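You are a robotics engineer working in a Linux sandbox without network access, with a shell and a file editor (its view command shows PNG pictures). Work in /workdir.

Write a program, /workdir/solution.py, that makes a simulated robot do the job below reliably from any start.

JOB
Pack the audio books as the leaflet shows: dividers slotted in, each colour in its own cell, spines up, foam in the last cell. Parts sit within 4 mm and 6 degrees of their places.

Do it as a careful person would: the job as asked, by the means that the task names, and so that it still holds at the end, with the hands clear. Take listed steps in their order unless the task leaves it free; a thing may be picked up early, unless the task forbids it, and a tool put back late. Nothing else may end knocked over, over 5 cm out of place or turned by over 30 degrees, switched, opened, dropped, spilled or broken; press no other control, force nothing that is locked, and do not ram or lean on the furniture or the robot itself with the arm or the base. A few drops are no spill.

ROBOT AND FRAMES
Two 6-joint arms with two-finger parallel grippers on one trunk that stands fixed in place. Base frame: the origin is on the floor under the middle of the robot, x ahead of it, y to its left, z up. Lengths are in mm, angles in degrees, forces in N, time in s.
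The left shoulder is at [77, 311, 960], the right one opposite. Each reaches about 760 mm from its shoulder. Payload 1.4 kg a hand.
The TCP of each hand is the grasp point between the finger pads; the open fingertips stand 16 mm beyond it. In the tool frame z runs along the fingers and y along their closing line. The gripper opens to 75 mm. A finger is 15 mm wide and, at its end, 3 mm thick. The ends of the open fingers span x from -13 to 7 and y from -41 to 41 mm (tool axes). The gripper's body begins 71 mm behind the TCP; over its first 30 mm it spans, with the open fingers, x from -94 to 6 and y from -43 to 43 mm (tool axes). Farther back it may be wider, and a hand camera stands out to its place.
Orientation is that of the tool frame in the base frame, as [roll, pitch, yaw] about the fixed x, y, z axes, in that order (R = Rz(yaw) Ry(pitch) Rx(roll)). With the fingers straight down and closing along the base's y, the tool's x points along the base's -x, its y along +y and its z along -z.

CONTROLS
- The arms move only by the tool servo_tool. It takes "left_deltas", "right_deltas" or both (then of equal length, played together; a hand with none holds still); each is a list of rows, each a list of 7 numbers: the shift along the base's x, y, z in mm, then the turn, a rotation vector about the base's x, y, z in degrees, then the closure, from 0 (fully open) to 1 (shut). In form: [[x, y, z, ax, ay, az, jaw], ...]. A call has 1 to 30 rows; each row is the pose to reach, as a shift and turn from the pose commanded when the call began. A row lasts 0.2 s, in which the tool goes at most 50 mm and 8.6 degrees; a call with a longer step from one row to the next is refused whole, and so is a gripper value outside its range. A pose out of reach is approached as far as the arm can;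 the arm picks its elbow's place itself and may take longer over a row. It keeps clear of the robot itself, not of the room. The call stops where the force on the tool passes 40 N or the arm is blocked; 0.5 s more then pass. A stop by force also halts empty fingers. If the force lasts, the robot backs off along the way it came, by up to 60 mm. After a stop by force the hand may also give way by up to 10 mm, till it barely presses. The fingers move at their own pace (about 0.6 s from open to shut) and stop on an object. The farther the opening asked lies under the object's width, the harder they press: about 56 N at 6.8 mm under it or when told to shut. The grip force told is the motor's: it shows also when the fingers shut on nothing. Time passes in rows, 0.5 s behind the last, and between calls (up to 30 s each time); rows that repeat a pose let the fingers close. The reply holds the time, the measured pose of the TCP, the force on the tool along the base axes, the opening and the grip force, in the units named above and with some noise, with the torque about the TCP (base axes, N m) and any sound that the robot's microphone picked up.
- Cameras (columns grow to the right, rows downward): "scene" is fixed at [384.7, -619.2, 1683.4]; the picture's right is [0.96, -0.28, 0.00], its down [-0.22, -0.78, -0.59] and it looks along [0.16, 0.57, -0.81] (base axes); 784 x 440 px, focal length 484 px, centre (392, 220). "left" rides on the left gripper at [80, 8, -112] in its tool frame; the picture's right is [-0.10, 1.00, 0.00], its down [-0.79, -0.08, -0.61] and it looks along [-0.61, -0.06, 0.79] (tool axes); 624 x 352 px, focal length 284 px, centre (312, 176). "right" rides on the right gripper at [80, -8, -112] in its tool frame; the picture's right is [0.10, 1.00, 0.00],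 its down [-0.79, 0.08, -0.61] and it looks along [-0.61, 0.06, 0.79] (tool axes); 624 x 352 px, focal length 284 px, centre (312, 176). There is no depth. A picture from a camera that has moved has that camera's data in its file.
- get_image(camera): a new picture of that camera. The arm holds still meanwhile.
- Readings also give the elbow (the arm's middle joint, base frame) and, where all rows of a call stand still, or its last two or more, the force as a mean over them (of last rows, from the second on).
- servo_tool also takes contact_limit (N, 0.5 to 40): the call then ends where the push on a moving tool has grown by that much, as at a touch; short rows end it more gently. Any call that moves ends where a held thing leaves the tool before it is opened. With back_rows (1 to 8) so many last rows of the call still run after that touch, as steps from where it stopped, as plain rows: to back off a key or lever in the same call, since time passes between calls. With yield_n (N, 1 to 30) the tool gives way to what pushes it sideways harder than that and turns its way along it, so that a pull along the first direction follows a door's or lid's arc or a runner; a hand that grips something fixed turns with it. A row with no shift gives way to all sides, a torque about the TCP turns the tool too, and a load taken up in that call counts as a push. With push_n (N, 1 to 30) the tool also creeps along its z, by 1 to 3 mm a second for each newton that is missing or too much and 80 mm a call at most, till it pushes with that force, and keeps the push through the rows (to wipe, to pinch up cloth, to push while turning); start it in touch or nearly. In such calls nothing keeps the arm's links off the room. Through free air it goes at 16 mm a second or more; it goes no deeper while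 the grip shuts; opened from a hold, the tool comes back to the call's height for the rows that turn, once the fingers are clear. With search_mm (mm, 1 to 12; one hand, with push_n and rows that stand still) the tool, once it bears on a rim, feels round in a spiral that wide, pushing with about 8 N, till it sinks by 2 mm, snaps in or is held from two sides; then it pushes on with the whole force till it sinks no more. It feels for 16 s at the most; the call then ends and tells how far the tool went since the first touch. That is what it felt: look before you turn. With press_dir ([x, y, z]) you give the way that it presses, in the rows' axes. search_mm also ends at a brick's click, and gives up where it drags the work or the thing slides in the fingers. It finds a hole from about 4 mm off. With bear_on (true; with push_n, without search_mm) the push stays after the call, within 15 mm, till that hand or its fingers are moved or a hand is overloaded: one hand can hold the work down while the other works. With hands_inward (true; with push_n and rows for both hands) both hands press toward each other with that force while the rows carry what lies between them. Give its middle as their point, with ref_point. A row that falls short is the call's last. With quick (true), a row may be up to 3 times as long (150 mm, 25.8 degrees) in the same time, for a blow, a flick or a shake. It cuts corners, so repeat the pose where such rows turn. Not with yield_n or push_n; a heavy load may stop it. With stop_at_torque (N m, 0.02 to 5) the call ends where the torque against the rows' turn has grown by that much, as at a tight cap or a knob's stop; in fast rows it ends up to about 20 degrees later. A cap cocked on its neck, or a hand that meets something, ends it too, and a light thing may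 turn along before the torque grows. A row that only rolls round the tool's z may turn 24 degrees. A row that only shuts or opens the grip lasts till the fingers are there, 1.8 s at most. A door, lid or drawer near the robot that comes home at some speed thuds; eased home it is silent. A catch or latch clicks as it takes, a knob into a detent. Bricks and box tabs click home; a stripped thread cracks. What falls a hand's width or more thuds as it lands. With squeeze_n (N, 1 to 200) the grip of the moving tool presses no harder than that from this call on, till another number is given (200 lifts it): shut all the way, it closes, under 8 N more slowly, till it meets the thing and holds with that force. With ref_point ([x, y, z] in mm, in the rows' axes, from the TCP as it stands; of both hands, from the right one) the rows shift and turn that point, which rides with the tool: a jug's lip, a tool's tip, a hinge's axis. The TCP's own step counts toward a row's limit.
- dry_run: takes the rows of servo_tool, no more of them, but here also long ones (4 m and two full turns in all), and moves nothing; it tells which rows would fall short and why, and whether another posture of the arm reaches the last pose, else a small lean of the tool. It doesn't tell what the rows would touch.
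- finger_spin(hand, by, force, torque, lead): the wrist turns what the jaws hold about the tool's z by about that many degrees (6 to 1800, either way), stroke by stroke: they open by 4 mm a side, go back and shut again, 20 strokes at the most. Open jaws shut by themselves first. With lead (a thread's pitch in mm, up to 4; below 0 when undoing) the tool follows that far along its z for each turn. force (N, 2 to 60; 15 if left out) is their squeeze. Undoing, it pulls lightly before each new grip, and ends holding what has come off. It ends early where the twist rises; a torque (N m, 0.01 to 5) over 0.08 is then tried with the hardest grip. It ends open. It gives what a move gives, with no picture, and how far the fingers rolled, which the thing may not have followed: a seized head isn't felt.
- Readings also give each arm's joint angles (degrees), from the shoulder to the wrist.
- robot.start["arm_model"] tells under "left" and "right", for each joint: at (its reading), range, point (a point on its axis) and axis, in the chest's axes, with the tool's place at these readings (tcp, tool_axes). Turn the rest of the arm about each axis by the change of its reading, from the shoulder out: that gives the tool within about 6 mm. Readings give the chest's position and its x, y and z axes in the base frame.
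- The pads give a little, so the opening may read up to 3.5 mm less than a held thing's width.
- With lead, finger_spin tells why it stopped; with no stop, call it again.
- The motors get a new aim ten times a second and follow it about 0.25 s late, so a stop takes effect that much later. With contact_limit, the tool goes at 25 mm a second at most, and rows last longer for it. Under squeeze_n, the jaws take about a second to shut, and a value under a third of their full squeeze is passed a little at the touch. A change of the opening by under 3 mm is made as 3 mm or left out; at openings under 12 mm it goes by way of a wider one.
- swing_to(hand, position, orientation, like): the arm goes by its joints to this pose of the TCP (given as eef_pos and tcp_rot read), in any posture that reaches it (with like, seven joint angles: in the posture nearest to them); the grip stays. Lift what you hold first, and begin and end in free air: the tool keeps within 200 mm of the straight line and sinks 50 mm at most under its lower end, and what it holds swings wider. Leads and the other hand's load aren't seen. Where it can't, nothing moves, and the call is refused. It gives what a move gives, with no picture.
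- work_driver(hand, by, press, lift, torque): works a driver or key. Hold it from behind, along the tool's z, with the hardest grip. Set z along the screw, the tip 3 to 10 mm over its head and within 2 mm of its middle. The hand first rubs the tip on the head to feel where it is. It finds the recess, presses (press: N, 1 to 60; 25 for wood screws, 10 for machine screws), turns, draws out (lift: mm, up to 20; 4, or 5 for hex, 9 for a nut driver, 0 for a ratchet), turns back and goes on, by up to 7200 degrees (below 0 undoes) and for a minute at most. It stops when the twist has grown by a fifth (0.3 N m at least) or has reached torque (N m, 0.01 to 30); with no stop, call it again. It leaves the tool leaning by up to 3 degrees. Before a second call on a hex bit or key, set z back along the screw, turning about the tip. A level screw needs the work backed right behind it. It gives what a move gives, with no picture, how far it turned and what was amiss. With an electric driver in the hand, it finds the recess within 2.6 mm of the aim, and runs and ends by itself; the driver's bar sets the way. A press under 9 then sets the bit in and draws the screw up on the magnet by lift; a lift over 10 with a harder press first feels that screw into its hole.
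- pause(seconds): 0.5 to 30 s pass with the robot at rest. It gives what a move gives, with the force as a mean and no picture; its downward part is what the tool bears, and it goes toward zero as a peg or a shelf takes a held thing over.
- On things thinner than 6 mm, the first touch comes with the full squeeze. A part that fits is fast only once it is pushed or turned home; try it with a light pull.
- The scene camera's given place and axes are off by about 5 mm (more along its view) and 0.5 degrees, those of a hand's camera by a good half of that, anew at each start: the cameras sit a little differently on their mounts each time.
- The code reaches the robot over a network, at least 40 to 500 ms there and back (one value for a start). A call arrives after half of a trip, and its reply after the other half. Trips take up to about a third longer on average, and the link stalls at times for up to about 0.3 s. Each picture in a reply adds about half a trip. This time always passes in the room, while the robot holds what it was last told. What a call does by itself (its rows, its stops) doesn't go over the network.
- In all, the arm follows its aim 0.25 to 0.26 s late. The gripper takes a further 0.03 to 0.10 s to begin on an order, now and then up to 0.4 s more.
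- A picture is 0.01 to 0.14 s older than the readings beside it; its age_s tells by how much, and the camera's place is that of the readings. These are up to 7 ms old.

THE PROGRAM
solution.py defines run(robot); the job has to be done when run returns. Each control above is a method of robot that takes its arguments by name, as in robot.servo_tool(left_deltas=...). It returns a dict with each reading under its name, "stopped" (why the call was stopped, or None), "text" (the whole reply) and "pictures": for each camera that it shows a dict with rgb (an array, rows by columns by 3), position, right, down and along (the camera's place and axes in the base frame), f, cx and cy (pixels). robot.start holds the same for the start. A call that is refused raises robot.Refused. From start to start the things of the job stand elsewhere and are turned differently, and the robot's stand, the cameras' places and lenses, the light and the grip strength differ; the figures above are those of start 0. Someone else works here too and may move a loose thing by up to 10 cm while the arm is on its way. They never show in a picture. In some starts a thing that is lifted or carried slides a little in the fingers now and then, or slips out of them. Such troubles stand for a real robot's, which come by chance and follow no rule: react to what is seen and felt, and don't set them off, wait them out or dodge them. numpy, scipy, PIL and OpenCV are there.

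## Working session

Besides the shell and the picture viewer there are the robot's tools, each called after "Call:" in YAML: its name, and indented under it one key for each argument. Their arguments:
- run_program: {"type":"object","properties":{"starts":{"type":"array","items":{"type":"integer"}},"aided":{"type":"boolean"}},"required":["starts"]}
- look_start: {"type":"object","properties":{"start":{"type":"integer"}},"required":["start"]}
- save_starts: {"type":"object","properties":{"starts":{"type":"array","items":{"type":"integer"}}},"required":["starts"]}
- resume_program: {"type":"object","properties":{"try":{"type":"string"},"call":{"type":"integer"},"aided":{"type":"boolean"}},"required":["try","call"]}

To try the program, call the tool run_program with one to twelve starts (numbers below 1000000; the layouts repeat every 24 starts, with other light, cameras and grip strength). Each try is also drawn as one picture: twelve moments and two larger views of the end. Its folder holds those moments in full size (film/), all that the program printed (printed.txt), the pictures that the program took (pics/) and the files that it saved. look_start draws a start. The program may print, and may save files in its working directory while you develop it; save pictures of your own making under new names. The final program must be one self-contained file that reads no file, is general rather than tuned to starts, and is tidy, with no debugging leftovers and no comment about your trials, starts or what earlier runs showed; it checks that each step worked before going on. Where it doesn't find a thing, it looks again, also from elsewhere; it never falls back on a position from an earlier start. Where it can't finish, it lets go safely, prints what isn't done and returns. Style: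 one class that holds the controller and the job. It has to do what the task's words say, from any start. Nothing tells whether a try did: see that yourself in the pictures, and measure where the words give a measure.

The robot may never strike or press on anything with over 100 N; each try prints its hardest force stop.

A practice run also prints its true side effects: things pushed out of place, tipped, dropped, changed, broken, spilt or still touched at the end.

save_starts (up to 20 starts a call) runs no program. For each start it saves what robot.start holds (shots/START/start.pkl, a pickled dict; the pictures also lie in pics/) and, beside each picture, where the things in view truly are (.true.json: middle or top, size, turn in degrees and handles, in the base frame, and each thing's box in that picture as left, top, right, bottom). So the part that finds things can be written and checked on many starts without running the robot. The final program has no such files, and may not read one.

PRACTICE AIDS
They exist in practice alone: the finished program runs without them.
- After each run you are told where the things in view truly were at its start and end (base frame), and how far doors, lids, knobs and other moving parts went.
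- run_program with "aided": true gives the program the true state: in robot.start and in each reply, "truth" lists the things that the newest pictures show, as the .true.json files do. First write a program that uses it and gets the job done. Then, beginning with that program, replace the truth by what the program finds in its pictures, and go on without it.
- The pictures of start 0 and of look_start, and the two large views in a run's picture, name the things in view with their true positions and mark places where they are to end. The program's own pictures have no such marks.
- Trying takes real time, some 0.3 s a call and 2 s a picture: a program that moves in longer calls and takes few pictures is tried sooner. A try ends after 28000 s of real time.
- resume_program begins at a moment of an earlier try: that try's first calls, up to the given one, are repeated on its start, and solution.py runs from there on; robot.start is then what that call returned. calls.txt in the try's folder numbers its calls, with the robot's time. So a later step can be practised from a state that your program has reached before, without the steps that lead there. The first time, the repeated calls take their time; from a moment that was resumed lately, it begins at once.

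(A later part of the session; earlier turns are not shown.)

View /workdir/runs/056_start557/film.png

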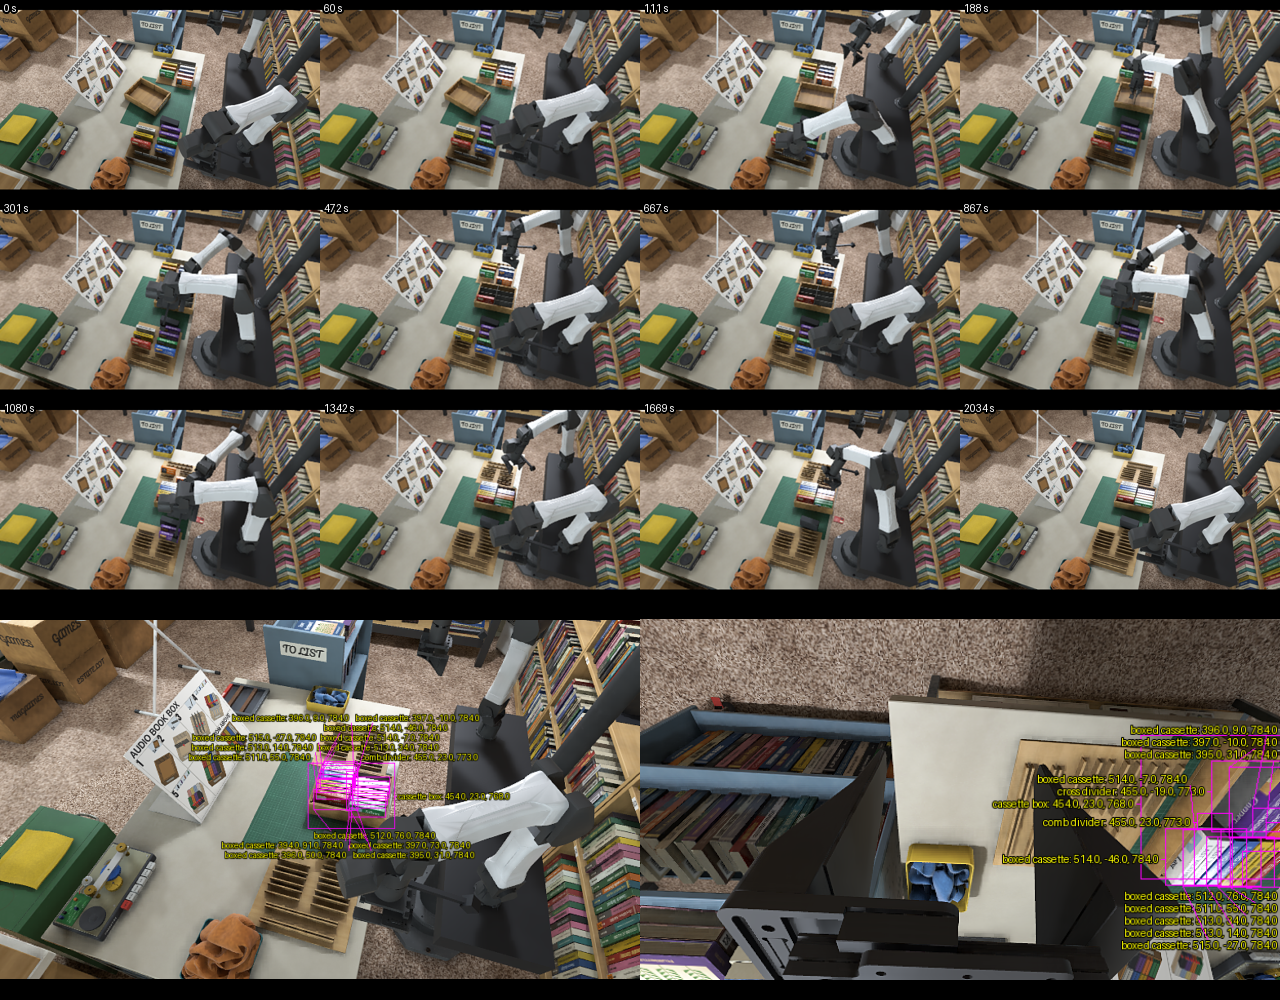

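```bash
cd /workdir && cat src/f_take.py
```

```text
    # ------------------------------------------------------------ taking parts

    def close(self, arm, squeeze=200):
        """Shuts the fingers and returns the width of what is between them."""
        self.set_jaws(arm, 0, squeeze_n=squeeze)
        arm.held = arm.width
        return arm.width

    def packing_slack(self, arm, part, grip):
        """The arm's slack on the way into the part's place with this grip."""
        way = self.way_in(part, arm)
        places = way.over, way.level[-1], self.goal(part, arm)
        return min(self.slack(arm, self.frame(self.box) @ place @ grip) for place in places)

    def top_grips(self, part, arm, leans=(0,), fits=((BITE, 19),)):
        """Grips over a part's top edge, each with its cost and whether it serves for packing the part."""
        size = SIZES[part.kind]
        ends = [(end * (size[0] / 2 - 12), tilt) for end in (-1, 1) for tilt in (5, 20, 35)]
        for along, tilt in (*SPOTS[part.kind], *ends):
            slack = -9
            if (along, tilt) in SPOTS[part.kind]:
                slack = self.packing_slack(arm, part, top_grip(size, along, tilt)[0])
            for turn, lean, (bite, spare) in itertools.product((0, 180), leans, fits):
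                steep = abs(lean) > (20 if part.kind == "foam" else 45)
                serves = slack > -1 and bite > 10 and not steep
                hand, opening = top_grip(size, along, tilt, lean, bite, spare)
                cost = tilt + 2 * abs(lean) + 5 * (BITE - bite) + 3 * (19 - spare)
                yield Record(arm=arm, turn=pose(turn=(0, 0, turn)), side=pose(), size=size, roll=0, lean=lean,
                             slant=steep * lean * (0.6 if part.kind == "foam" else 1),
                             bite=bite, hand=hand, opening=opening, serves=serves, source=None,
                             cost=cost + (8 * max(7 - slack, 0) if serves else 150))

    @staticmethod
    def other_grips(part, arm):
        """Grips on a part that has fallen over. They leave room for the other hand to take it by its top."""
        alongs, fits = (0, -30, 30), ((16, 19), (9, 8))
        if part.kind in DIVIDERS:
            alongs, fits = (0, -30, 30, -55, 55), ((14, 19), (14, 8), (8, 8), (2, 19), (2, 8))
        for roll, along, tilt, turn in itertools.product((90, -90, 180), alongs, range(0, 41, 8), (0, 180)):
            side, size = rolled(part.kind, roll)
            for bite, spare in fits:
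                hand, opening = top_grip(size, along, tilt, 0, bite, spare)
                yield Record(arm=arm, turn=pose(turn=(0, 0, turn)), side=side, size=size, roll=roll, lean=0, slant=0,
                             bite=bite, hand=hand, opening=opening, serves=False, source=None,
                             cost=280 + (2 + 4 * (bite < 8)) * tilt + abs(along) + 5 * (BITE - bite) - spare)

    def choose_grip(self, part):
        """The plainest grip on the part where it is. One that also serves for packing it is preferred."""
        place, options, best = self.frame(part), [], None
        leans = (12, 22, 30, 38, *{"cassette": (), "foam": (44, 50)}.get(part.kind, (50, 60)))
        for arm in self.arms:
            options += self.top_grips(part, arm, (0, *leans, *np.negative(leans)),
                                      ((BITE, 19), (BITE, 8), (12, 8), (7, 8)))
            options += self.other_grips(part, arm)
        for option in options:
            option.style = option.arm.name, option.roll, np.sign(option.lean), option.bite
            option.cost += 20 * part.failed.count(option.style) ** 2
        for option in sorted(options, key=lambda option: option.cost):
            if best and option.cost >= best.cost:
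                break
            arm, width, block_ = option.arm, option.size[1], place @ option.turn @ option.side
            hand = block_ @ option.hand
            if hand[2, 2] > -0.4 or block_[2, 2] < 0.25:
                continue
            shape = hand_points(option.opening)
            room = self.room_for(apply(hand, shape), part)
            slack = self.slack(arm, hand) if room > 0 else 0
            if slack > 0:
                slack = min(slack, self.slack(arm, moved(hand, (0, 0, 90))) + 2)
                room = min(room, *(self.room_for(apply(self.over(part, option, up, option.turn), shape), part)
                                   for up in (20, 55)),
                           *(self.room_for(apply(hand, hand_points(gap)), part) + 1
                             for gap in np.arange(min(width, option.opening - 8), option.opening, 8)))
            option.cost += 8 * max(7 - slack, 0) + 10 * max(2.5 - room, 0)
            if (min(slack, room) > 0 and (not best or option.cost < best.cost)
                    and (not option.roll or self.plan_handover(part, arm, option.side @ option.hand, width))):
                best = option
        return best

    def take(self, part):
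        """Picks a part up from where it stands or lies."""
        choice = self.choose_grip(part)
        if choice is None:
            freed = self.drag(part) or self.make_room(part)
            self.lose(part)
            raise (Trouble if freed else Postponed)(f"the {part.name} can't be gripped where it is")
        arm, holder = choice.arm, part.parent
        self.reframe(part, choice.turn)
        self.stand_by(self.other(arm), part, self.ground(part))
        self.travel(arm, self.over(part, choice, 55), choice.opening)
        self.loosen(part, (0.5, 0.3, 0.1, 0.3, 0.1, 0.2) if holder else (2, 2, 1, 1, 0.5, 1))
        view = self.snap(arm.camera)
        # A poor match is put down to the holder first and, once that has been found again, to the part.
        if holder and not part.suspect:
            part.suspect = True
            self.check(view, holder)
        else:
            self.recognise(view, self.family(holder) if holder else self.standing())
        part.suspect = False
        if part.match < 0.3:
            self.lose(part)
            raise Trouble(f"the {part.name} isn't where it was")
        lean = np.degrees(np.arcsin(self.frame(part)[2, 1]))
        if part.kind in DIVIDERS and abs(lean) < 11 and choice.opening > 20 and not choice.lean:
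            # The fingers right a divider that leans in its slot: held slanting, it jams between the rails.
            self.reframe(part, pose((0, 0, 7), (-lean, 0, 0)) @ pose((0, 0, -7)))
        choice.source = self.frame(part)
        try:
            self.line_up(part, choice)
            self.grip(part, choice)
            self.lift(part, holder)
        except Trouble:
            part.failed += [choice.style] * (not part.lost)
            self.lose(part)
            raise

    def lift(self, part, holder):
        """Lifts a gripped part. If the hand stays too low, the part is stuck in its holder, and is put back."""
        arm, start = part.parent, self.frame(part.parent)
        self.rise(arm)
        if part.kind in DIVIDERS and holder and self.headroom(arm, self.frame(arm)) > 18:
            self.glide(arm, [start])
            self.lose(holder)
            raise Trouble(f"the {part.name} is stuck in the {holder.name}")

    def drag(self, part):
        """Draws a part that lies flat to where there is more room, with the fingertips pressed on it.

        Returns whether there was such a place.
        """
        place, (_, thickness, height) = self.frame(part), SIZES[part.kind]
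        if abs(place[2, 1]) < 0.9:
            return False
        top = apply(place, (0, np.sign(place[2, 1]) * thickness / 2, height / 2))
        arm, points = self.nearest_arm(top), apply(place, edge_points(part.shape, 8).point)
        x, y = top[:2] - arm.pivots[0, :2]
        hands = [hand_pose(top + (0, 0, finger_drop(tilt)), np.degrees(np.arctan2(y, x)) + turn, tilt)
                 for tilt in range(0, 61, 10) for turn in (0, -30, 30, -60, 60)]
        hands = [hand for hand in hands if self.reaches(arm, moved(hand, (0, 0, 40)), 3)
                 and self.room_for(apply(hand, hand_points(8)), part) > 2]
        edge = min(points[:, 0].min(), *(self.ground(rack)[0] - RACK_HALF[0] for rack in self.racks))
        tight = min(self.room_for(points + (0, 0, 3), part), 0) - 1

        def merit(step):
            far = max(np.linalg.norm(top[:2] + step[:2] - arm.pivots[0, :2]) - 520, 0)
            return min(self.room_for(points + step + (0, 0, 30), part), 30) - far / 3 - np.linalg.norm(step) / 25

        def free(step):
            return (points[:, 0].min() + step[0] >= edge and self.room_for(points + step + (0, 0, 3), part) > tight
                    and self.room_for(apply(hands[0], hand_points(8)) + step, part) > 1
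                    and self.reaches(arm, moved(hands[0], step), 3))

        steps = [step for angle in np.radians(np.arange(0, 360, 15)) if hands for step in itertools.takewhile(
            free, np.outer(np.arange(12, 190, 12), (np.cos(angle), np.sin(angle), 0)))]
        step = max(steps, key=merit, default=np.zeros(3))
        if merit(step) < merit(np.zeros(3)) + 3:
            return False
        self.park(self.other(arm))
        self.travel(arm, moved(hands[0], (0, 0, 40)), 8)
        self.settle(arm, moved(hands[0], (0, 0, 15)), 4, 4)
        self.reset(part, None, moved(place, step), np.zeros(6))
        part.lost = True
        self.glide(arm, [moved(hands[0], (0, 0, -PRESS)), moved(hands[0], step - (0, 0, PRESS)),
                         moved(hands[0], step + (0, 0, 15))], pace=6)
        self.rise(arm)
        return True

    def make_room(self, part):
        """Sets aside a part of a later step that keeps the fingers from this one. Returns whether there was one."""
        points = apply(self.frame(part), edge_points(part.shape, 5).point)
        later = ("cassette", "foam") if part.kind in DIVIDERS else ("foam",)
        costs = {other: self.distance(points, other) for other in self.standing()
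                 if other.kind in later and other is not part}
        neighbours = [other for other in costs if costs[other] < 30 and self.choose_grip(other)]
        for other in neighbours:
            other.lost = True
            choice = self.choose_grip(part)
            other.lost = False
            costs[other] += choice.cost if choice else 1000
        if neighbours:
            self.persist(self.clear_away, min(neighbours, key=costs.get))
        return bool(neighbours)

    def clear_away(self, part):
        if part.lost:
            self.search(part)
        if part.parent not in self.arms:
            self.take(part)
        self.set_down(part)

    def over(self, part, choice, distance, turn=np.eye(4)):
        """The hand's pose at this distance before a grip. A steeply leaning hand comes in slanting."""
        slant = np.radians(choice.slant)
        way = distance * np.array([0, -np.sin(slant), np.cos(slant)])
        return self.frame(part) @ turn @ choice.side @ pose(way) @ choice.hand

    def line_up(self, part, choice):
        """Brings the open fingers exactly in front of a part that has just been measured."""
        across = np.clip((choice.opening - choice.size[1]) / 7, 0.7, 1.8)
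        self.settle(choice.arm, self.over(part, choice, max(choice.bite, min(BITE, choice.size[2])) + 7), across, 3)

    def shortfall(self, part, choice):
        return (inverse(choice.side) @ self.relative(choice.arm, part) - choice.hand)[2, 3]

    def grip(self, part, choice):
        """Takes the open fingers down around a part, and shuts them."""
        arm, width = choice.arm, choice.size[1]
        self.glide(arm, [self.over(part, choice, -4 * (choice.bite < 5))])
        if self.shortfall(part, choice) > 7:
            self.wiggle(arm, np.zeros(3), 3, 0, 8)
        if self.shortfall(part, choice) > 8:
            raise Trouble(f"the fingers don't get down to the {part.name}")
        if choice.slant:
            # Steeply leaning fingers pinch the part's top edge, and turn the part to suit them as they rise.
            self.close(arm, 8 if part.kind == "foam" else 10)
            self.shift(arm, (0, 0, 40), pace=4)
            part.place = moved(part.place, (0, 0, 40))
        squeeze = 30 if part.kind == "foam" else 20 if choice.roll else 200
        if not 0.3 * width < self.close(arm, squeeze) < width + 3:
            raise Trouble(f"the fingers missed the {part.name}")
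        self.attach(part, arm)
        part.grip = choice
        if choice.roll:
            return self.loosen(part, (1, 2, 2, 4, 2, 2), inverse(part.place)[:3, 3])
        hand = inverse(part.place)
        tilt = np.degrees(np.arctan2(hand[0, 2], np.hypot(hand[1, 2], hand[2, 2])))
        spread = np.array([0.7, 0.25, 0.7, 0.3, 0.5, 0.2]) + abs(choice.lean) / 38 * np.array([3, 0.5, 6, 3, 3, 1])
        self.reset(part, arm, inverse(hand_pose(hand[:3, 3] * (1, 0, 1), 0, tilt)), spread, axes=[1, 3, 5])

    def plan_handover(self, part, giver, grip, width):
        """A grip for the other hand, and a pose in the air where it can take the part from this grip."""
        taker, own = self.other(giver), apply(grip, hand_points(width + 10))
        for choice in sorted(self.top_grips(part, taker), key=lambda option: option.cost):
            hands = [choice.turn @ pose((0, 0, up)) @ choice.hand for up in (0, 25, 90)]
            if part.kind in DIVIDERS and not choice.serves:
                break
            if min(gap_to_hand(apply(inverse(hand), own), choice.opening) for hand in hands) < 8:
                continue
            count = 3000
            places = poses(self.random.uniform((330, -130, 0), (520, 130, 0), (count, 3)),
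                           Rotation.from_quat(self.random.normal(size=(count, 4))))
            points = np.vstack([apply(hand, np.vstack(hand_hulls(OPENING))) for hand in (grip, hands[0])]
                               + [corners(part.shape)])
            places[:, 2, 3] = CRUISE + SLIDE - (places[:, 2, :3] @ points.T).min(1)
            wrists = [places @ hand @ (0, 0, -200, 1) for hand in (grip, hands[0])]
            apart = giver.side * (wrists[0][:, 1] - wrists[1][:, 1])
            lowest = np.minimum(*(wrist[:, 2] for wrist in wrists))
            facing = np.minimum(*(-(places @ hand)[:, 0, 0] + (places @ hand)[:, 0, 2] for hand in (grip, hands[0])))
            places = places[(apart > 150) & (lowest > CRUISE + 80) & (facing > 0)][:40]
            slacks = [min(self.slack(giver, place @ grip), self.slack(taker, place @ hands[0]),
                          self.slack(taker, place @ hands[2]) + 4) for place in places]
            if max(slacks, default=0) > 10:
                return choice, places[np.argmax(slacks)]
        return None

    def hand_over(self, part):
        """Passes a part to the other hand, which takes it by its top edge."""
        giver, taker = part.parent, self.other(part.parent)
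        self.park(taker)
        self.measure_load(part, self.snap(giver.camera))
        plan = self.plan_handover(part, giver, self.relative(giver, part), giver.width)
        if plan is None:
            self.set_down(part)
            raise Trouble(f"the {part.name} can't be passed to the other hand")
        choice, place = plan
        self.travel(giver, place @ self.relative(giver, part))
        self.reframe(part, choice.turn)
        try:
            self.travel(taker, self.over(part, choice, 90), choice.opening)
            self.loosen(giver, (3, 3, 3, 1, 1, 1))
            for height in (60, 40):
                self.glide(taker, [self.over(part, choice, height)], pace=10)
                self.measure_load(part, self.snap(giver.camera))
                if not self.measure_load(part, self.snap(taker.camera)) >= MATCH:
                    raise Trouble(f"the {taker.name} hand doesn't see the {part.name} in the other")
            self.line_up(part, choice)
            self.grip(part, choice)
        except Trouble:
            self.withdraw(taker, choice.opening)
            raise
        self.withdraw(giver, min(giver.width + 25, OPENING))

    def withdraw(self, arm, opening):
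        """Opens a hand in the air, draws it back along its fingers and parks it."""
        self.set_jaws(arm, opening)
        self.shift(arm, -55 * self.frame(arm)[:3, 2])
        self.park(arm)

    def free_places(self, part):
        """Where a held part may be put: between the rails of the racks' divider slots, or on the bare table."""
        arm, (length, width, _) = part.parent, part.grip.size
        lanes = [self.frame(rack) @ pose((x, side * 87, BOARD)) for rack, side in zip(self.racks, (1, -1))
                 for x in (-55, 0, 55) if width < 20 and abs(x) + length / 2 < 120]
        x, y, _ = self.ground(self.box)
        spots = np.array([(x + ahead, y + aside, -arm.side * yaw) for ahead in range(-60, 230, 10)
                          for aside in range(-170, 171, 10) for yaw in (0, 30, 60)])
        left, right = (self.ground(rack)[1] for rack in self.racks)
        gaps = np.min([clearance(spots, (length / 2, width / 2), self.ground(thing), footprint(thing.shape))
                       for thing in self.standing() if thing.parent is None], axis=0)
        costs = np.linalg.norm(spots[:, :2] - arm.pivots[0, :2], axis=1) - 6 * np.minimum(gaps, 32)
        costs += 3 * np.abs(spots[:, 2])
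        free = (gaps > 20) & (right + RACK_HALF[1] < spots[:, 1]) & (spots[:, 1] < left - RACK_HALF[1])
        places = [pose((x, y, TABLE), (0, 0, yaw)) for x, y, yaw in spots[free][np.argsort(costs[free])]] + lanes
        return [place @ inverse(part.grip.side) for place in places]

    def put_aside(self, part, opening):
        """Lowers a held part onto a free place, or else back to where it was, and opens the fingers this far."""
        arm, grip = part.parent, self.relative(part.parent, part)
        points = np.vstack([apply(grip, hand_points(opening)), edge_points(part.shape, 5).point])
        place = next((place for place in self.free_places(part)
                      if self.room_for(apply(place, points) + (0, 0, 5)) > 1
                      and min(self.slack(arm, moved(place @ grip, (0, 0, up))) for up in (0, 60)) > 6),
                     part.grip.source)
        if place is None:
            raise Trouble(f"there is no room to set the {part.name} down")
        holder = self.holder_under(place)
        place = inverse(self.frame(holder)) @ place
        self.stand_by(self.other(arm), visited=(self.frame(holder) @ place)[:3, 3])
        self.travel(arm, moved(self.frame(holder) @ place @ grip, (0, 0, 90)))
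        view = self.snap(arm.camera)
        for each in (*self.racks, self.box):
            self.check(view, each)
        self.measure_load(part, view, slide=2.0)
        hand = self.frame(holder) @ place @ self.relative(arm, part)
        try:
            self.settle(arm, moved(hand, (0, 0, 26)), 2, 4)
        except Trouble:
            if self.load(arm) and self.frame(arm)[2, 3] > hand[2, 3] + 30:
                # The part has swung down between the fingers and rests on its place already.
                self.reset(part, holder, place, np.zeros(6))
                self.lose(part)
                self.set_jaws(arm, opening)
            raise
        self.glide(arm, [moved(hand, (0, 0, -2))], pace=4)
        self.reset(part, holder, place, (3, 2, 1, 1, 0.3, 1))
        self.set_jaws(arm, opening)

    def set_down(self, part):
        arm = part.parent
        self.put_aside(part, min(part.grip.size[1] + 20, OPENING))
        self.rise(arm)

    def unload(self, arm):
        """Lowers a held part over the box till it rests on something, and lets it go there."""
        part, hand = self.load(arm), self.frame(arm)
        self.park(self.other(arm))
        way = (self.frame(self.box) - self.frame(part))[:3, 3] * (1, 1, 0)
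        self.travel(arm, self.lifted(arm, moved(hand, way)))
        hand = self.frame(arm)
        for depth in np.arange(10, hand[2, 3] - TABLE, 10):
            if self.glide(arm, [moved(hand, (0, 0, -depth))]) > 8:
                break
        self.lose(part)
        self.set_jaws(arm, min(arm.width + 20, OPENING))
        self.rise(arm, 60)

    def regrip(self, part):
        """Rests a divider on its edge and shifts the fingers on it. It would fall over if it were let go."""
        arm = part.parent
        self.put_aside(part, 12)
        choice = min(self.top_grips(part, arm), key=lambda option: option.cost)
        choice.source = self.frame(part)
        self.grip(part, choice)
        self.rise(arm)

    def well_held(self, part):
        """Whether the grip on a part serves for packing it, as the part now sits between the fingers."""
        hand = self.relative(part.parent, part)
        bite = SIZES[part.kind][2] - apply(hand, hand_hulls(0)[0])[:, 2].min()
        return (part.grip.serves and bite > 7 and abs(hand[0, 2] - part.grip.hand[0, 2]) < 0.25
                and self.packing_slack(part.parent, part, hand) > -4)

    def fetch(self, part):
        """Gets a part into a hand, in a grip that serves for packing it."""
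        for _ in range(4):
            if part.parent not in self.arms:
                self.take(part)
            if self.well_held(part):
                return
            if part.grip.roll:
                self.hand_over(part)
            elif part.kind in DIVIDERS:
                self.regrip(part)
            else:
                self.set_down(part)
        raise Trouble(f"no grip on the {part.name} serves for packing it")
```

```bash
cd /workdir && cat src/d_move.py
```

```text
    # ------------------------------------------------------------ moving

    PLAY = np.array([0.2, 0.86, 0.47, 0.36, 0.35, 0.28])  # how far a moving joint trails its command
    SAG = np.array([0, -0.14, 0, -0.1, 0, 0])
    JITTER = np.array([0.14, 0.3, 0.6, 0.54, 0.26, 0.26])  # smaller steps get only a part of the lead

    def send(self, arm, aims, pace=40.0, rest=1, **options):
        """Runs through commanded poses in straight lines and rests some rows. Returns whether all rows were run."""
        rows, last = [], arm.command
        for aim in aims:
            step = offset(last, aim).reshape(2, 3)
            count = int(np.max(np.linalg.norm(step, axis=1) / (pace, min(6.5, pace / 2)))) + 1
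            rows += [moved(last, *step * k / count) for k in range(1, count + 1)]
            last = aim
        rows += [last] * rest
        for first in range(0, len(rows), 30):
            batch, before = rows[first:first + 30], arm.reading
            reply = self.robot.servo_tool(**self.deltas(arm, batch), **options)
            for each in self.arms:
                self.take_reading(each, reply)
            arm.command = batch[-1]
            if reply["stopped"]:
                arm.command, arm.trim = arm.reading, np.zeros(6)
            load, loose = self.load(arm), "left the tool" in reply["text"]
            if load and (loose or arm.width < 0.4 * arm.held):
                self.lose(load)
                back = (before - arm.reading)[:2, 3]
                load.place[:2, 3] += back * min(1, OVERRUN / (np.linalg.norm(back) + 1))
                raise Trouble(f"the {load.name} slipped out of the fingers")
            if loose:
                return False
            if reply["stopped"]:
                raise Trouble(f"the {arm.name} hand ran into something")
            if "as far as" in reply["text"]:
                self.anchor(arm)
                return False
        return True

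    def anchor(self, arm):
        """After a row that fell short, the commanded pose isn't known. This commands one just within reach."""
        arm.command, arm.trim = moved(arm.reading, 6 * self.inward(arm, arm.reading)), np.zeros(6)
        turn = Rotation.from_matrix(arm.command[:3, :3]).as_euler("xyz", degrees=True)
        try:
            self.take_reading(arm, self.robot.swing_to(hand=arm.name, position=arm.command[:3, 3].tolist(),
                                                       orientation=turn.tolist(), like=arm.posture))
        except self.robot.Refused:
            arm.command = arm.reading

    @staticmethod
    def inward(arm, hand):
        """The level direction from a hand's pose to its shoulder."""
        way = (arm.pivots[0] - hand[:3, 3]) * (1, 1, 0)
        return way / np.linalg.norm(way)

    @staticmethod
    def deltas(arm, poses):
        closure = np.clip(1 - arm.opening / OPENING, 0, 1)
        rows = [[*offset(arm.command, each), closure] for each in poses]
        return {arm.name + "_deltas": np.round(rows, 3).tolist()}

    def drive(self, arm, aims, pace=40.0, rest=1):
        """Takes the hand through poses as they are read. Each joint is led by as much as it trails."""
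        commands, last = [], arm.reading
        for aim in aims:
            rates = self.jacobian(arm, self.solve(arm, aim)[0])
            steps = np.linalg.lstsq(rates, offset(last, aim), rcond=None)[0]
            lead = rates @ (self.SAG + self.PLAY * np.clip(steps / self.JITTER, -1, 1)) + arm.trim
            commands += [moved(each, lead[:3], lead[3:]) for each in (last, aim)]
            last = aim
        return self.send(arm, commands, pace, rest)

    def shift(self, arm, step, pace=8.0):
        self.drive(arm, [moved(arm.reading, step)], pace)

    def set_jaws(self, arm, opening, **options):
        """Opens or shuts the fingers. A part that turns between them can end the call before they are there."""
        arm.opening = opening
        for _ in range(3):
            if self.send(arm, [arm.command], **options):
                break

    def travel(self, arm, goal, opening=OPENING, askew=0.0):
        """Goes to a true pose: up to a safe height, across (turned askew, if asked), and down.

        An empty hand takes this opening.
        """
        if not self.load(arm):
            arm.opening = opening
        start, end, aims = self.frame(arm), self.as_read(arm, goal), []
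        if np.abs(offset(start, goal) * (1, 1, 0, 2, 2, 2)).max() > 22:
            ends = [self.as_read(arm, self.lifted(arm, hand)) for hand in (start, goal)]
            first, last = (self.solve(arm, aim)[0] for aim in ends)
            shares = np.linspace(0, 1, 2 + int(np.abs(last - first).max() / 30))[1:-1]
            for share in (0.1, 0.45, 0.8) if askew else shares:
                angles = first + share * (last - first)
                hand = self.true_pose(arm, angles, self.chain(arm, angles)[0], self.mean[arm.states])
                aims.append(self.as_read(arm, self.lifted(arm, moved(hand, turn=(0, 0, askew)))))
            low = [self.headroom(arm, hand) > 5 for hand in (start, goal)]
            aims = ends[:1] * int(low[0]) + aims + ends[1:] * int(low[1])
        for skipped in range(len(aims) + 1):
            arrived = self.drive(arm, aims[skipped:] + [end], rest=5)
            if arrived or self.headroom(arm, self.frame(arm)) > 20 + SLIDE * bool(self.load(arm)):
                break
        miss = offset(arm.reading, end)
        if np.abs(miss).max() > (45 if arrived else 25):
            raise Trouble(f"the {arm.name} hand can't go where it should")
        if arrived and np.abs(miss).max() > 7:
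            arm.command = moved(arm.command, -miss[:3], -miss[3:])
            self.drive(arm, [end], rest=3)

    def headroom(self, arm, hand):
        """How far this pose has to be raised for the hand and its load to pass over everything."""
        points = [apply(hand, np.vstack(hand_hulls(arm.opening)))]
        points += [apply(hand @ self.relative(part, arm), corners(part.shape)) - (0, 0, SLIDE)
                   for part in self.family(arm)[1:]]
        return CRUISE - np.vstack(points)[:, 2].min()

    def lifted(self, arm, hand):
        """This pose at the safe height or above, and as much nearer as the arm needs there."""
        return self.within_reach(arm, moved(hand, (0, 0, max(self.headroom(arm, hand), 0))), spare=2)

    def rise(self, arm, least=0.0):
        """Goes up to the safe height, and at least this far. It goes straight as far as the arm can."""
        hand = self.frame(arm)
        height = max(self.headroom(arm, hand) + 5, least)
        if height > 5:
            self.glide(arm, [self.within_reach(arm, moved(hand, (0, 0, up)), spare=0)
                             for up in (min(0.8 * height, 50), height)], pace=12)

    def settle(self, arm, goal, across, other, point=(0, 0, 0)):
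        """Corrects the hand in free air till a point of it is near its place: across the fingers, and otherwise."""
        target, scatter = self.as_read(arm, goal), np.repeat((1.5, 0.3), 3)
        for leeway in np.linspace(1, 2, 12):
            miss = np.abs(apply(inverse(target) @ arm.reading, point) - point) / (other, across, other)
            if max(miss.max(), np.abs(offset(arm.reading, target)[3:]).max() / 0.6) < leeway:
                return
            if not self.drive(arm, [target], pace=8):
                break
            step = offset(arm.reading, target)
            change = 0.7 * step - 0.5 * np.clip(step, -scatter, scatter)
            arm.trim = np.clip(arm.trim + change, -10 * scatter, 10 * scatter)
        if np.abs(offset(arm.reading, target)).max() > 6:
            arm.trim = np.zeros(6)
            raise Trouble(f"the {arm.name} hand doesn't get to its place")

    def glide(self, arm, goals, pace=5.0):
        """Goes through true poses. Returns by how much the hand stays over the last one."""
        correction = self.as_read(arm, goals[-1]) @ inverse(goals[-1])
        self.drive(arm, [correction @ goal for goal in goals], pace)
        return self.frame(arm)[2, 3] - goals[-1][2, 3]

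    def push(self, arm, goal, tolerance=0.0, point=(0, 0, 0), tries=4, pace=5.0):
        """Goes to a pose against resistance: each try adds to the command what is still missing."""
        target = self.as_read(arm, goal)
        for _ in range(tries):
            step = offset(arm.reading, target)
            self.send(arm, [moved(arm.command, step[:3], step[3:])], pace)
            if np.all(np.abs(apply(arm.reading, point) - apply(target, point)) < tolerance):
                break

    def wiggle(self, arm, point, shift, turn, sink):
        """Circles and turns about a point of the hand, wider and wider, while bearing down."""
        centre, aims = apply(arm.reading, point), []
        for k in range(1, 15):
            size, angle = min(k / 10, (14 - k) / 2, 1), k * 2 * np.pi / 5
            step = (size * shift * np.cos(angle), size * shift * np.sin(angle), -sink * min(k / 3, 1))
            swivel = (0, 0, size * turn * np.sin(k * np.pi / 2))
            aims.append(pose(centre + step, swivel) @ pose(-centre) @ arm.reading)
        self.drive(arm, aims)

    def can_run(self, arm, goals):
        """Asks the robot whether the hand can pass through these true poses."""
        correction = arm.reading @ inverse(self.frame(arm))
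        reply = self.robot.dry_run(**self.deltas(arm, [correction @ goal for goal in goals]))
        return "short" not in reply["text"]

    def distance(self, points, thing):
        """About how near these points come to a thing."""
        local = apply(inverse(self.frame(thing)), points)[:, None]
        return np.maximum(thing.shape[:, 0] - local, local - thing.shape[:, 1]).max(2).min(initial=np.inf)

    def room_for(self, points, ignored=None):
        """The least distance from these points to the table and to all things but one."""
        low = points[points[:, 2] < CRUISE + 30]
        return min(points[:, 2].min() - TABLE,
                   *(self.distance(low, thing) for thing in self.standing() if thing is not ignored))

    def other(self, arm):
        return self.arms[arm is self.arms[0]]

    def nearest_arm(self, point):
        return min(self.arms, key=lambda arm: (bool(self.load(arm)), np.linalg.norm(arm.pivots[0, :2] - point[:2])))

    def within_reach(self, arm, hand, spare=6):
        """This pose in the air, drawn as much nearer as the arm needs, and lower where it is high up."""
        for _ in range(20):
            if self.joint_slack(arm, hand) > spare:
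                break
            hand = moved(hand, 10 * self.inward(arm, hand) - (0, 0, 4 * (self.headroom(arm, hand) < -30)))
        return hand

    def look_from(self, arm, hand):
        self.travel(arm, self.within_reach(arm, hand))
        return self.snap(arm.camera)

    def look_at(self, arm, point, turn=0.0, distance=300.0):
        """A picture of a place, with the hand turned aside from the arm's direction."""
        x, y = point[:2] - arm.pivots[0, :2]
        tilt = np.clip((np.hypot(x, y) - 430) / 8, 0, 35) + abs(turn) / 5
        hand = hand_pose((*point[:2], TABLE + 25), np.degrees(np.arctan2(y, x)) + turn, tilt)
        hand = hand @ pose((0.42 * distance - 80, 0, 112 - 0.91 * distance))
        return self.look_from(arm, moved(hand, (0, 0, max(self.headroom(arm, hand) + 20, 0))))

    def stand_by(self, arm, part=None, visited=None):
        """Takes a hand beside the box, from where its camera sees a face of the part that the other one packs.

        It is parked instead if the other hand is too near that post, or is about to visit a point too near it.
        """
        spot = part.spot * (1, 0.6) if part else (0, 0)
        azimuth = -arm.side * (48 if part and part.kind == "comb" else 88)
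        post = pose((*apply(self.frame(self.box), (*spot, 0))[:2], TABLE), (0, 0, azimuth))
        post = self.within_reach(arm, post @ hand_pose((-228, 0, 235), 0, 32))
        busy = [self.frame(self.other(arm))[1, 3]] + ([] if visited is None else [visited[1]])
        if min(arm.side * (post[1, 3] - np.array(busy))) < 175:
            self.park(arm)
        elif np.abs(offset(self.frame(arm), post)).max() > 25:
            self.travel(arm, post)

    def park(self, arm):
        place = hand_pose((270, arm.side * 440, 1000))
        if np.abs(offset(self.frame(arm), place)).max() > 25:
            self.travel(arm, place)

    def back_off(self):
        """Takes both hands straight up, out of whatever they are in."""
        for arm in self.arms:
            if self.load(arm) is self.box is not None:
                self.lose(self.box)
            if arm.opening == 0 and not self.load(arm):
                self.set_jaws(arm, min(max(arm.width, arm.held) + 16, OPENING))
            self.rise(arm)

    def persist(self, step, *arguments, tries=4):
        """Runs a step, and after trouble backs off and runs it again."""
        for attempt in range(1, tries + 1):
            try:
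                if attempt > 1:
                    self.back_off()
                return step(*arguments)
            except (Trouble, self.robot.Refused, ValueError) as trouble:
                if attempt == tries or isinstance(trouble, Postponed):
                    raise Trouble(str(trouble)) from None
                print("Trying again:", trouble)
```

```bash
cd /workdir && sed -n '/^SURVEY/,/HANDOVER comb/p' runs/056_start553/log.txt | grep -v "      try" | cut -c1-150 | sed -n '1,125p'
```

```text
SURVEY box [688.2   1.2   2.1] foam [739.8 217.1  84.8] 0.59 pur pur whi gre yel blu red com cro ora red gre blu ora whi yel cro cro foa
WALL right [-25.  -85.3  49.3   0.  135.    0. ] 9/9 from [688.2   1.2   2.1] #20
      fit 76 view 10 right boxx1 m=0.62 z=2.8
   closed 10.8
      fit 77 view 11 right boxx1 m=0.72 z=1.0
      fit 78 view 12 left boxx1 m=0.67 z=2.3
LABEL 1 box [442.1  -1.   -0.5] #41
GRIP comb divider left at=[-62.    0.   46.8] tilt=8 lean=0 roll=0 open=22 serves=True cost=8 #41
      fit 79 view 13 left rackx10 m=0.58 z=3.9
   closed 2.2
   glide [-40.8 399.  121.6] [126.2 400.9 121.8] #48
      fit 80 view 14 right boxx1 m=0.75 z=0.7
      fit 81 view 15 left boxx1 m=0.55 z=2.1
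      fit 82 view 15 left combx1 m=0.48 z=1.2
      fit 83 view 14 right combx1 m=0.80 z=1.1
   seen [-0.1 83.6 84.7] [  1.1 -82.6 101.2] in hand [-61.4  -0.2  45.6  -0.1 171.7   0.1] #51
   settle [-0.3 83.6 60.9] [  0.1 -82.5  78.4] #52
   glide [-0.1 82.5 48.4] [  0.1 -83.6  66.1] #53
      fit 84 view 16 right boxx1 m=0.75 z=0.2
      fit 85 view 17 left boxx1 m=0.54 z=1.1
      fit 86 view 17 left combx1 m=0.36 z=0.7
      fit 87 view 17 left combx1 m=0.43 z=2.2
      fit 88 view 16 right combx1 m=0.47 z=1.3
   seen [-0.3 66.1 50. ] [  -0.7 -100.    68. ] in hand [-78.3  -0.2  45.7  -0.2 171.9  -0. ] #55
   glide [ 0.6 69.1 47.1] [ -1.2 -97.6  55.7] #56
      fit 89 view 18 right boxx1 m=0.75 z=0.8
      fit 90 view 19 left boxx1 m=0.50 z=6.7
      fit 91 view 19 left combx1 m=0.42 z=0.5
      fit 92 view 18 right combx1 m=0.49 z=0.8
   seen [-0.1 67.  47.3] [ -2.3 -99.8  56.4] in hand [-78.9  -0.4  41.6  -0.1 172.1   0. ] #58
   wiggle [ 1.5 64.5 43.1] [  -1.1 -102.1   54.3] #59
      fit 93 view 20 right boxx1 m=0.76 z=0.9
      fit 94 view 21 left boxx1 m=0.49 z=5.0
      fit 95 view 21 left combx1 m=nan 
      fit 96 view 20 right combx1 m=0.48 z=0.6
   seen [ 1.1 66.  42.7] [  -1.1 -100.7   53. ] in hand [-79.3  -0.4  41.3  -0.1 171.8   0.1] #61
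Trying again: the far end of the comb divider doesn't go in
   glide [  0.9  66.8 121.7] [ -0.7 -99.9 132.3] #62
      fit 97 view 22 right boxx1 m=0.75 z=0.6
      fit 98 view 23 left boxx1 m=0.52 z=2.8
      fit 99 view 23 left combx1 m=nan 
      fit 100 view 22 right combx1 m=0.53 z=3.2
   seen [ 0.5 79.5 86. ] [  1.9 -86.8 101.2] in hand [-85.7  -0.4  40.7  -0.  171.3   0.1] #65
   settle [-0.2 83.1 60.4] [ -0.1 -83.   77.8] #66
   glide [-0.5 82.3 56.7] [ -0.6 -83.8  74.1] #67
   wiggle [-0.3 82.8 57.2] [  0.2 -83.2  75.9] #68
      fit 101 view 24 right boxx1 m=0.74 z=0.4
      fit 102 view 25 left boxx1 m=0.56 z=3.0
      fit 103 view 25 left combx1 m=nan 
      fit 104 view 24 right combx1 m=0.41 z=3.7
      fit 105 view 24 right combx1 m=0.52 z=2.1
   seen [ 0.4 69.4 59.7] [  2.9 -96.5  78.2] in hand [-99.4  -0.2  40.6   1.1 171.3  -0.3] #70
Trying again: the comb divider caught on the rim
   glide [  0.4  70.1 121.6] [  3.5 -95.8 140.4] #71
      fit 106 view 26 right boxx1 m=0.74 z=0.5
      fit 107 view 27 left boxx1 m=0.55 z=1.7
      fit 108 view 27 left combx1 m=nan 
      fit 109 view 26 right combx1 m=0.63 z=1.1
   seen [-1.6 79.7 82.7] [ -1.4 -86.4 100.2] in hand [-103.7   -0.2   41.1    1.2  171.2   -0.2] #74
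   settle [ 0.3 84.  60.6] [  1.  -82.   78.2] #75
   glide [-0.7 82.2 57.3] [ -0.8 -83.9  75.2] #76
   wiggle [ 0.1 82.3 58. ] [  0.1 -83.6  76.5] #77
      fit 110 view 28 right boxx1 m=0.74 z=0.4
      fit 111 view 29 left boxx1 m=0.53 z=1.8
      fit 112 view 29 left combx1 m=nan 
      fit 113 view 28 right combx1 m=0.51 z=0.9
   seen [ 0.2 84.2 58.3] [  1.  -81.9  76.1] in hand [-103.7   -0.3   40.5    1.3  171.    -0.4] #79
Trying again: the comb divider caught on the rim
   glide [  0.5  84.9 121.3] [  1.8 -81.2 139.1] #80
      fit 114 view 30 right boxx1 m=0.74 z=0.9
      fit 115 view 31 left boxx1 m=0.51 z=2.4
      fit 116 view 31 left combx1 m=nan 
      fit 117 view 30 right combx1 m=0.58 z=0.7
   seen [-0.5 84.1 88.4] [ -0.5 -82.1 105.3] in hand [-103.1   -0.2   39.7    1.4  170.8   -0.4] #83
   settle [-0.1 83.2 61.8] [  0.2 -82.9  79.4] #85
   glide [-0.3 82.8 58.1] [ -0.1 -83.2  76. ] #86
   wiggle [ 2.1 83.2 58.9] [  2.5 -82.8  77.3] #87
      fit 118 view 32 right boxx1 m=0.74 z=0.2
      fit 119 view 33 left boxx1 m=0.55 z=2.6
      fit 120 view 33 left combx1 m=nan 
      fit 121 view 32 right combx1 m=0.53 z=1.1
   seen [ 1.4 82.7 58.4] [  1.7 -83.2  77.1] in hand [-103.6   -0.2   40.5    1.5  170.8   -0.4] #89
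Trying again: the comb divider caught on the rim
   glide [  1.9  83.  122.1] [  2.8 -82.9 140.8] #90
      fit 122 view 34 right boxx1 m=0.74 z=0.6
      fit 123 view 35 left boxx1 m=0.57 z=1.4
      fit 124 view 35 left combx1 m=nan 
      fit 125 view 34 right combx1 m=0.60 z=1.3
   seen [ 0.5 82.4 84.8] [  0.  -83.6 102.6] in hand [-104.    -0.1   40.9    1.6  170.8   -0.5] #93
   settle [ 0.5 81.5 61.1] [  0.6 -84.5  79.1] #96
   glide [ 1.5 82.  57.9] [  1.9 -84.   76.2] #97
   wiggle [ 2.  81.9 58.4] [  2.6 -83.8  78.8] #98
      fit 126 view 36 right boxx1 m=0.75 z=0.4
      fit 127 view 37 left boxx1 m=0.55 z=1.2
      fit 128 view 37 left combx1 m=nan 
      fit 129 view 36 right combx1 m=0.51 z=0.6
   seen [ 1.6 81.9 58.4] [  2.  -83.7  79.5] in hand [-104.4   -0.    41.1    1.6  171.1   -0.5] #100
Trying again: the comb divider caught on the rim
   glide [  1.6  82.2 122.8] [  2.5 -83.4 144.1] #101
      fit 130 view 38 right boxx1 m=0.75 z=0.6
      fit 131 view 39 left boxx1 m=0.53 z=3.0
      fit 132 view 39 left combx1 m=nan 
      fit 133 view 38 right combx1 m=0.59 z=0.6
   seen [ 0.9 83.7 86.9] [  0.8 -82.4 104.7] in hand [-104.4   -0.    40.1    1.6  170.9   -0.5] #104
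   settle [ 0.4 82.7 60.9] [  0.5 -83.3  78.8] #105
   glide [ 0.2 83.3 57.8] [  0.7 -82.7  75.7] #106
   wiggle [ 3.1 83.8 58.5] [  4.  -82.1  77.6] #107
      fit 134 view 40 right boxx1 m=0.74 z=0.7
      fit 135 view 41 left boxx1 m=0.56 z=1.9
      fit 136 view 41 left combx1 m=nan 
      fit 137 view 40 right combx1 m=0.52 z=0.7
   seen [ 2.5 84.3 58.1] [  3.1 -81.6  76.8] in hand [-104.2   -0.    40.9    1.5  170.8   -0.5] #109
Trying again: the comb divider caught on the rim
   glide [  3.9  84.7 123.9] [  4.4 -81.2 143. ] #110
      fit 138 view 42 right boxx1 m=0.74 z=0.2
      fit 139 view 43 left boxx1 m=0.55 z=2.7
      fit 140 view 43 left combx1 m=nan 
      fit 141 view 42 right combx1 m=0.60 z=0.6
   seen [-0.2 82.3 86.9] [ -0.4 -83.7 105.3] in hand [-104.4   -0.    40.     1.6  171.1   -0.6] #113
   settle [-0.5 82.8 61.4] [ -0.6 -83.2  79.4] #118
   glide [ 1.6 82.  57.8] [  1.5 -84.   76.3] #119
   wiggle [ 5.  81.7 58.6] [  4.8 -84.   79.2] #120
      fit 142 view 44 right boxx1 m=0.75 z=0.6
      fit 143 view 45 left boxx1 m=0.54 z=3.0
      fit 144 view 45 left combx1 m=nan 
```

```bash
cd /workdir && grep -n "^MATCH\|MATCH =" src/a_head.py; python3 rep.py runs/056_start553 82 83 87 88 100 109
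```

```text
49:MATCH = 0.38  # the share of a thing's edges that a picture has to show
82 0.48
83 0.8
87 0.43
88 0.47
100 0.53
109 0.63
```

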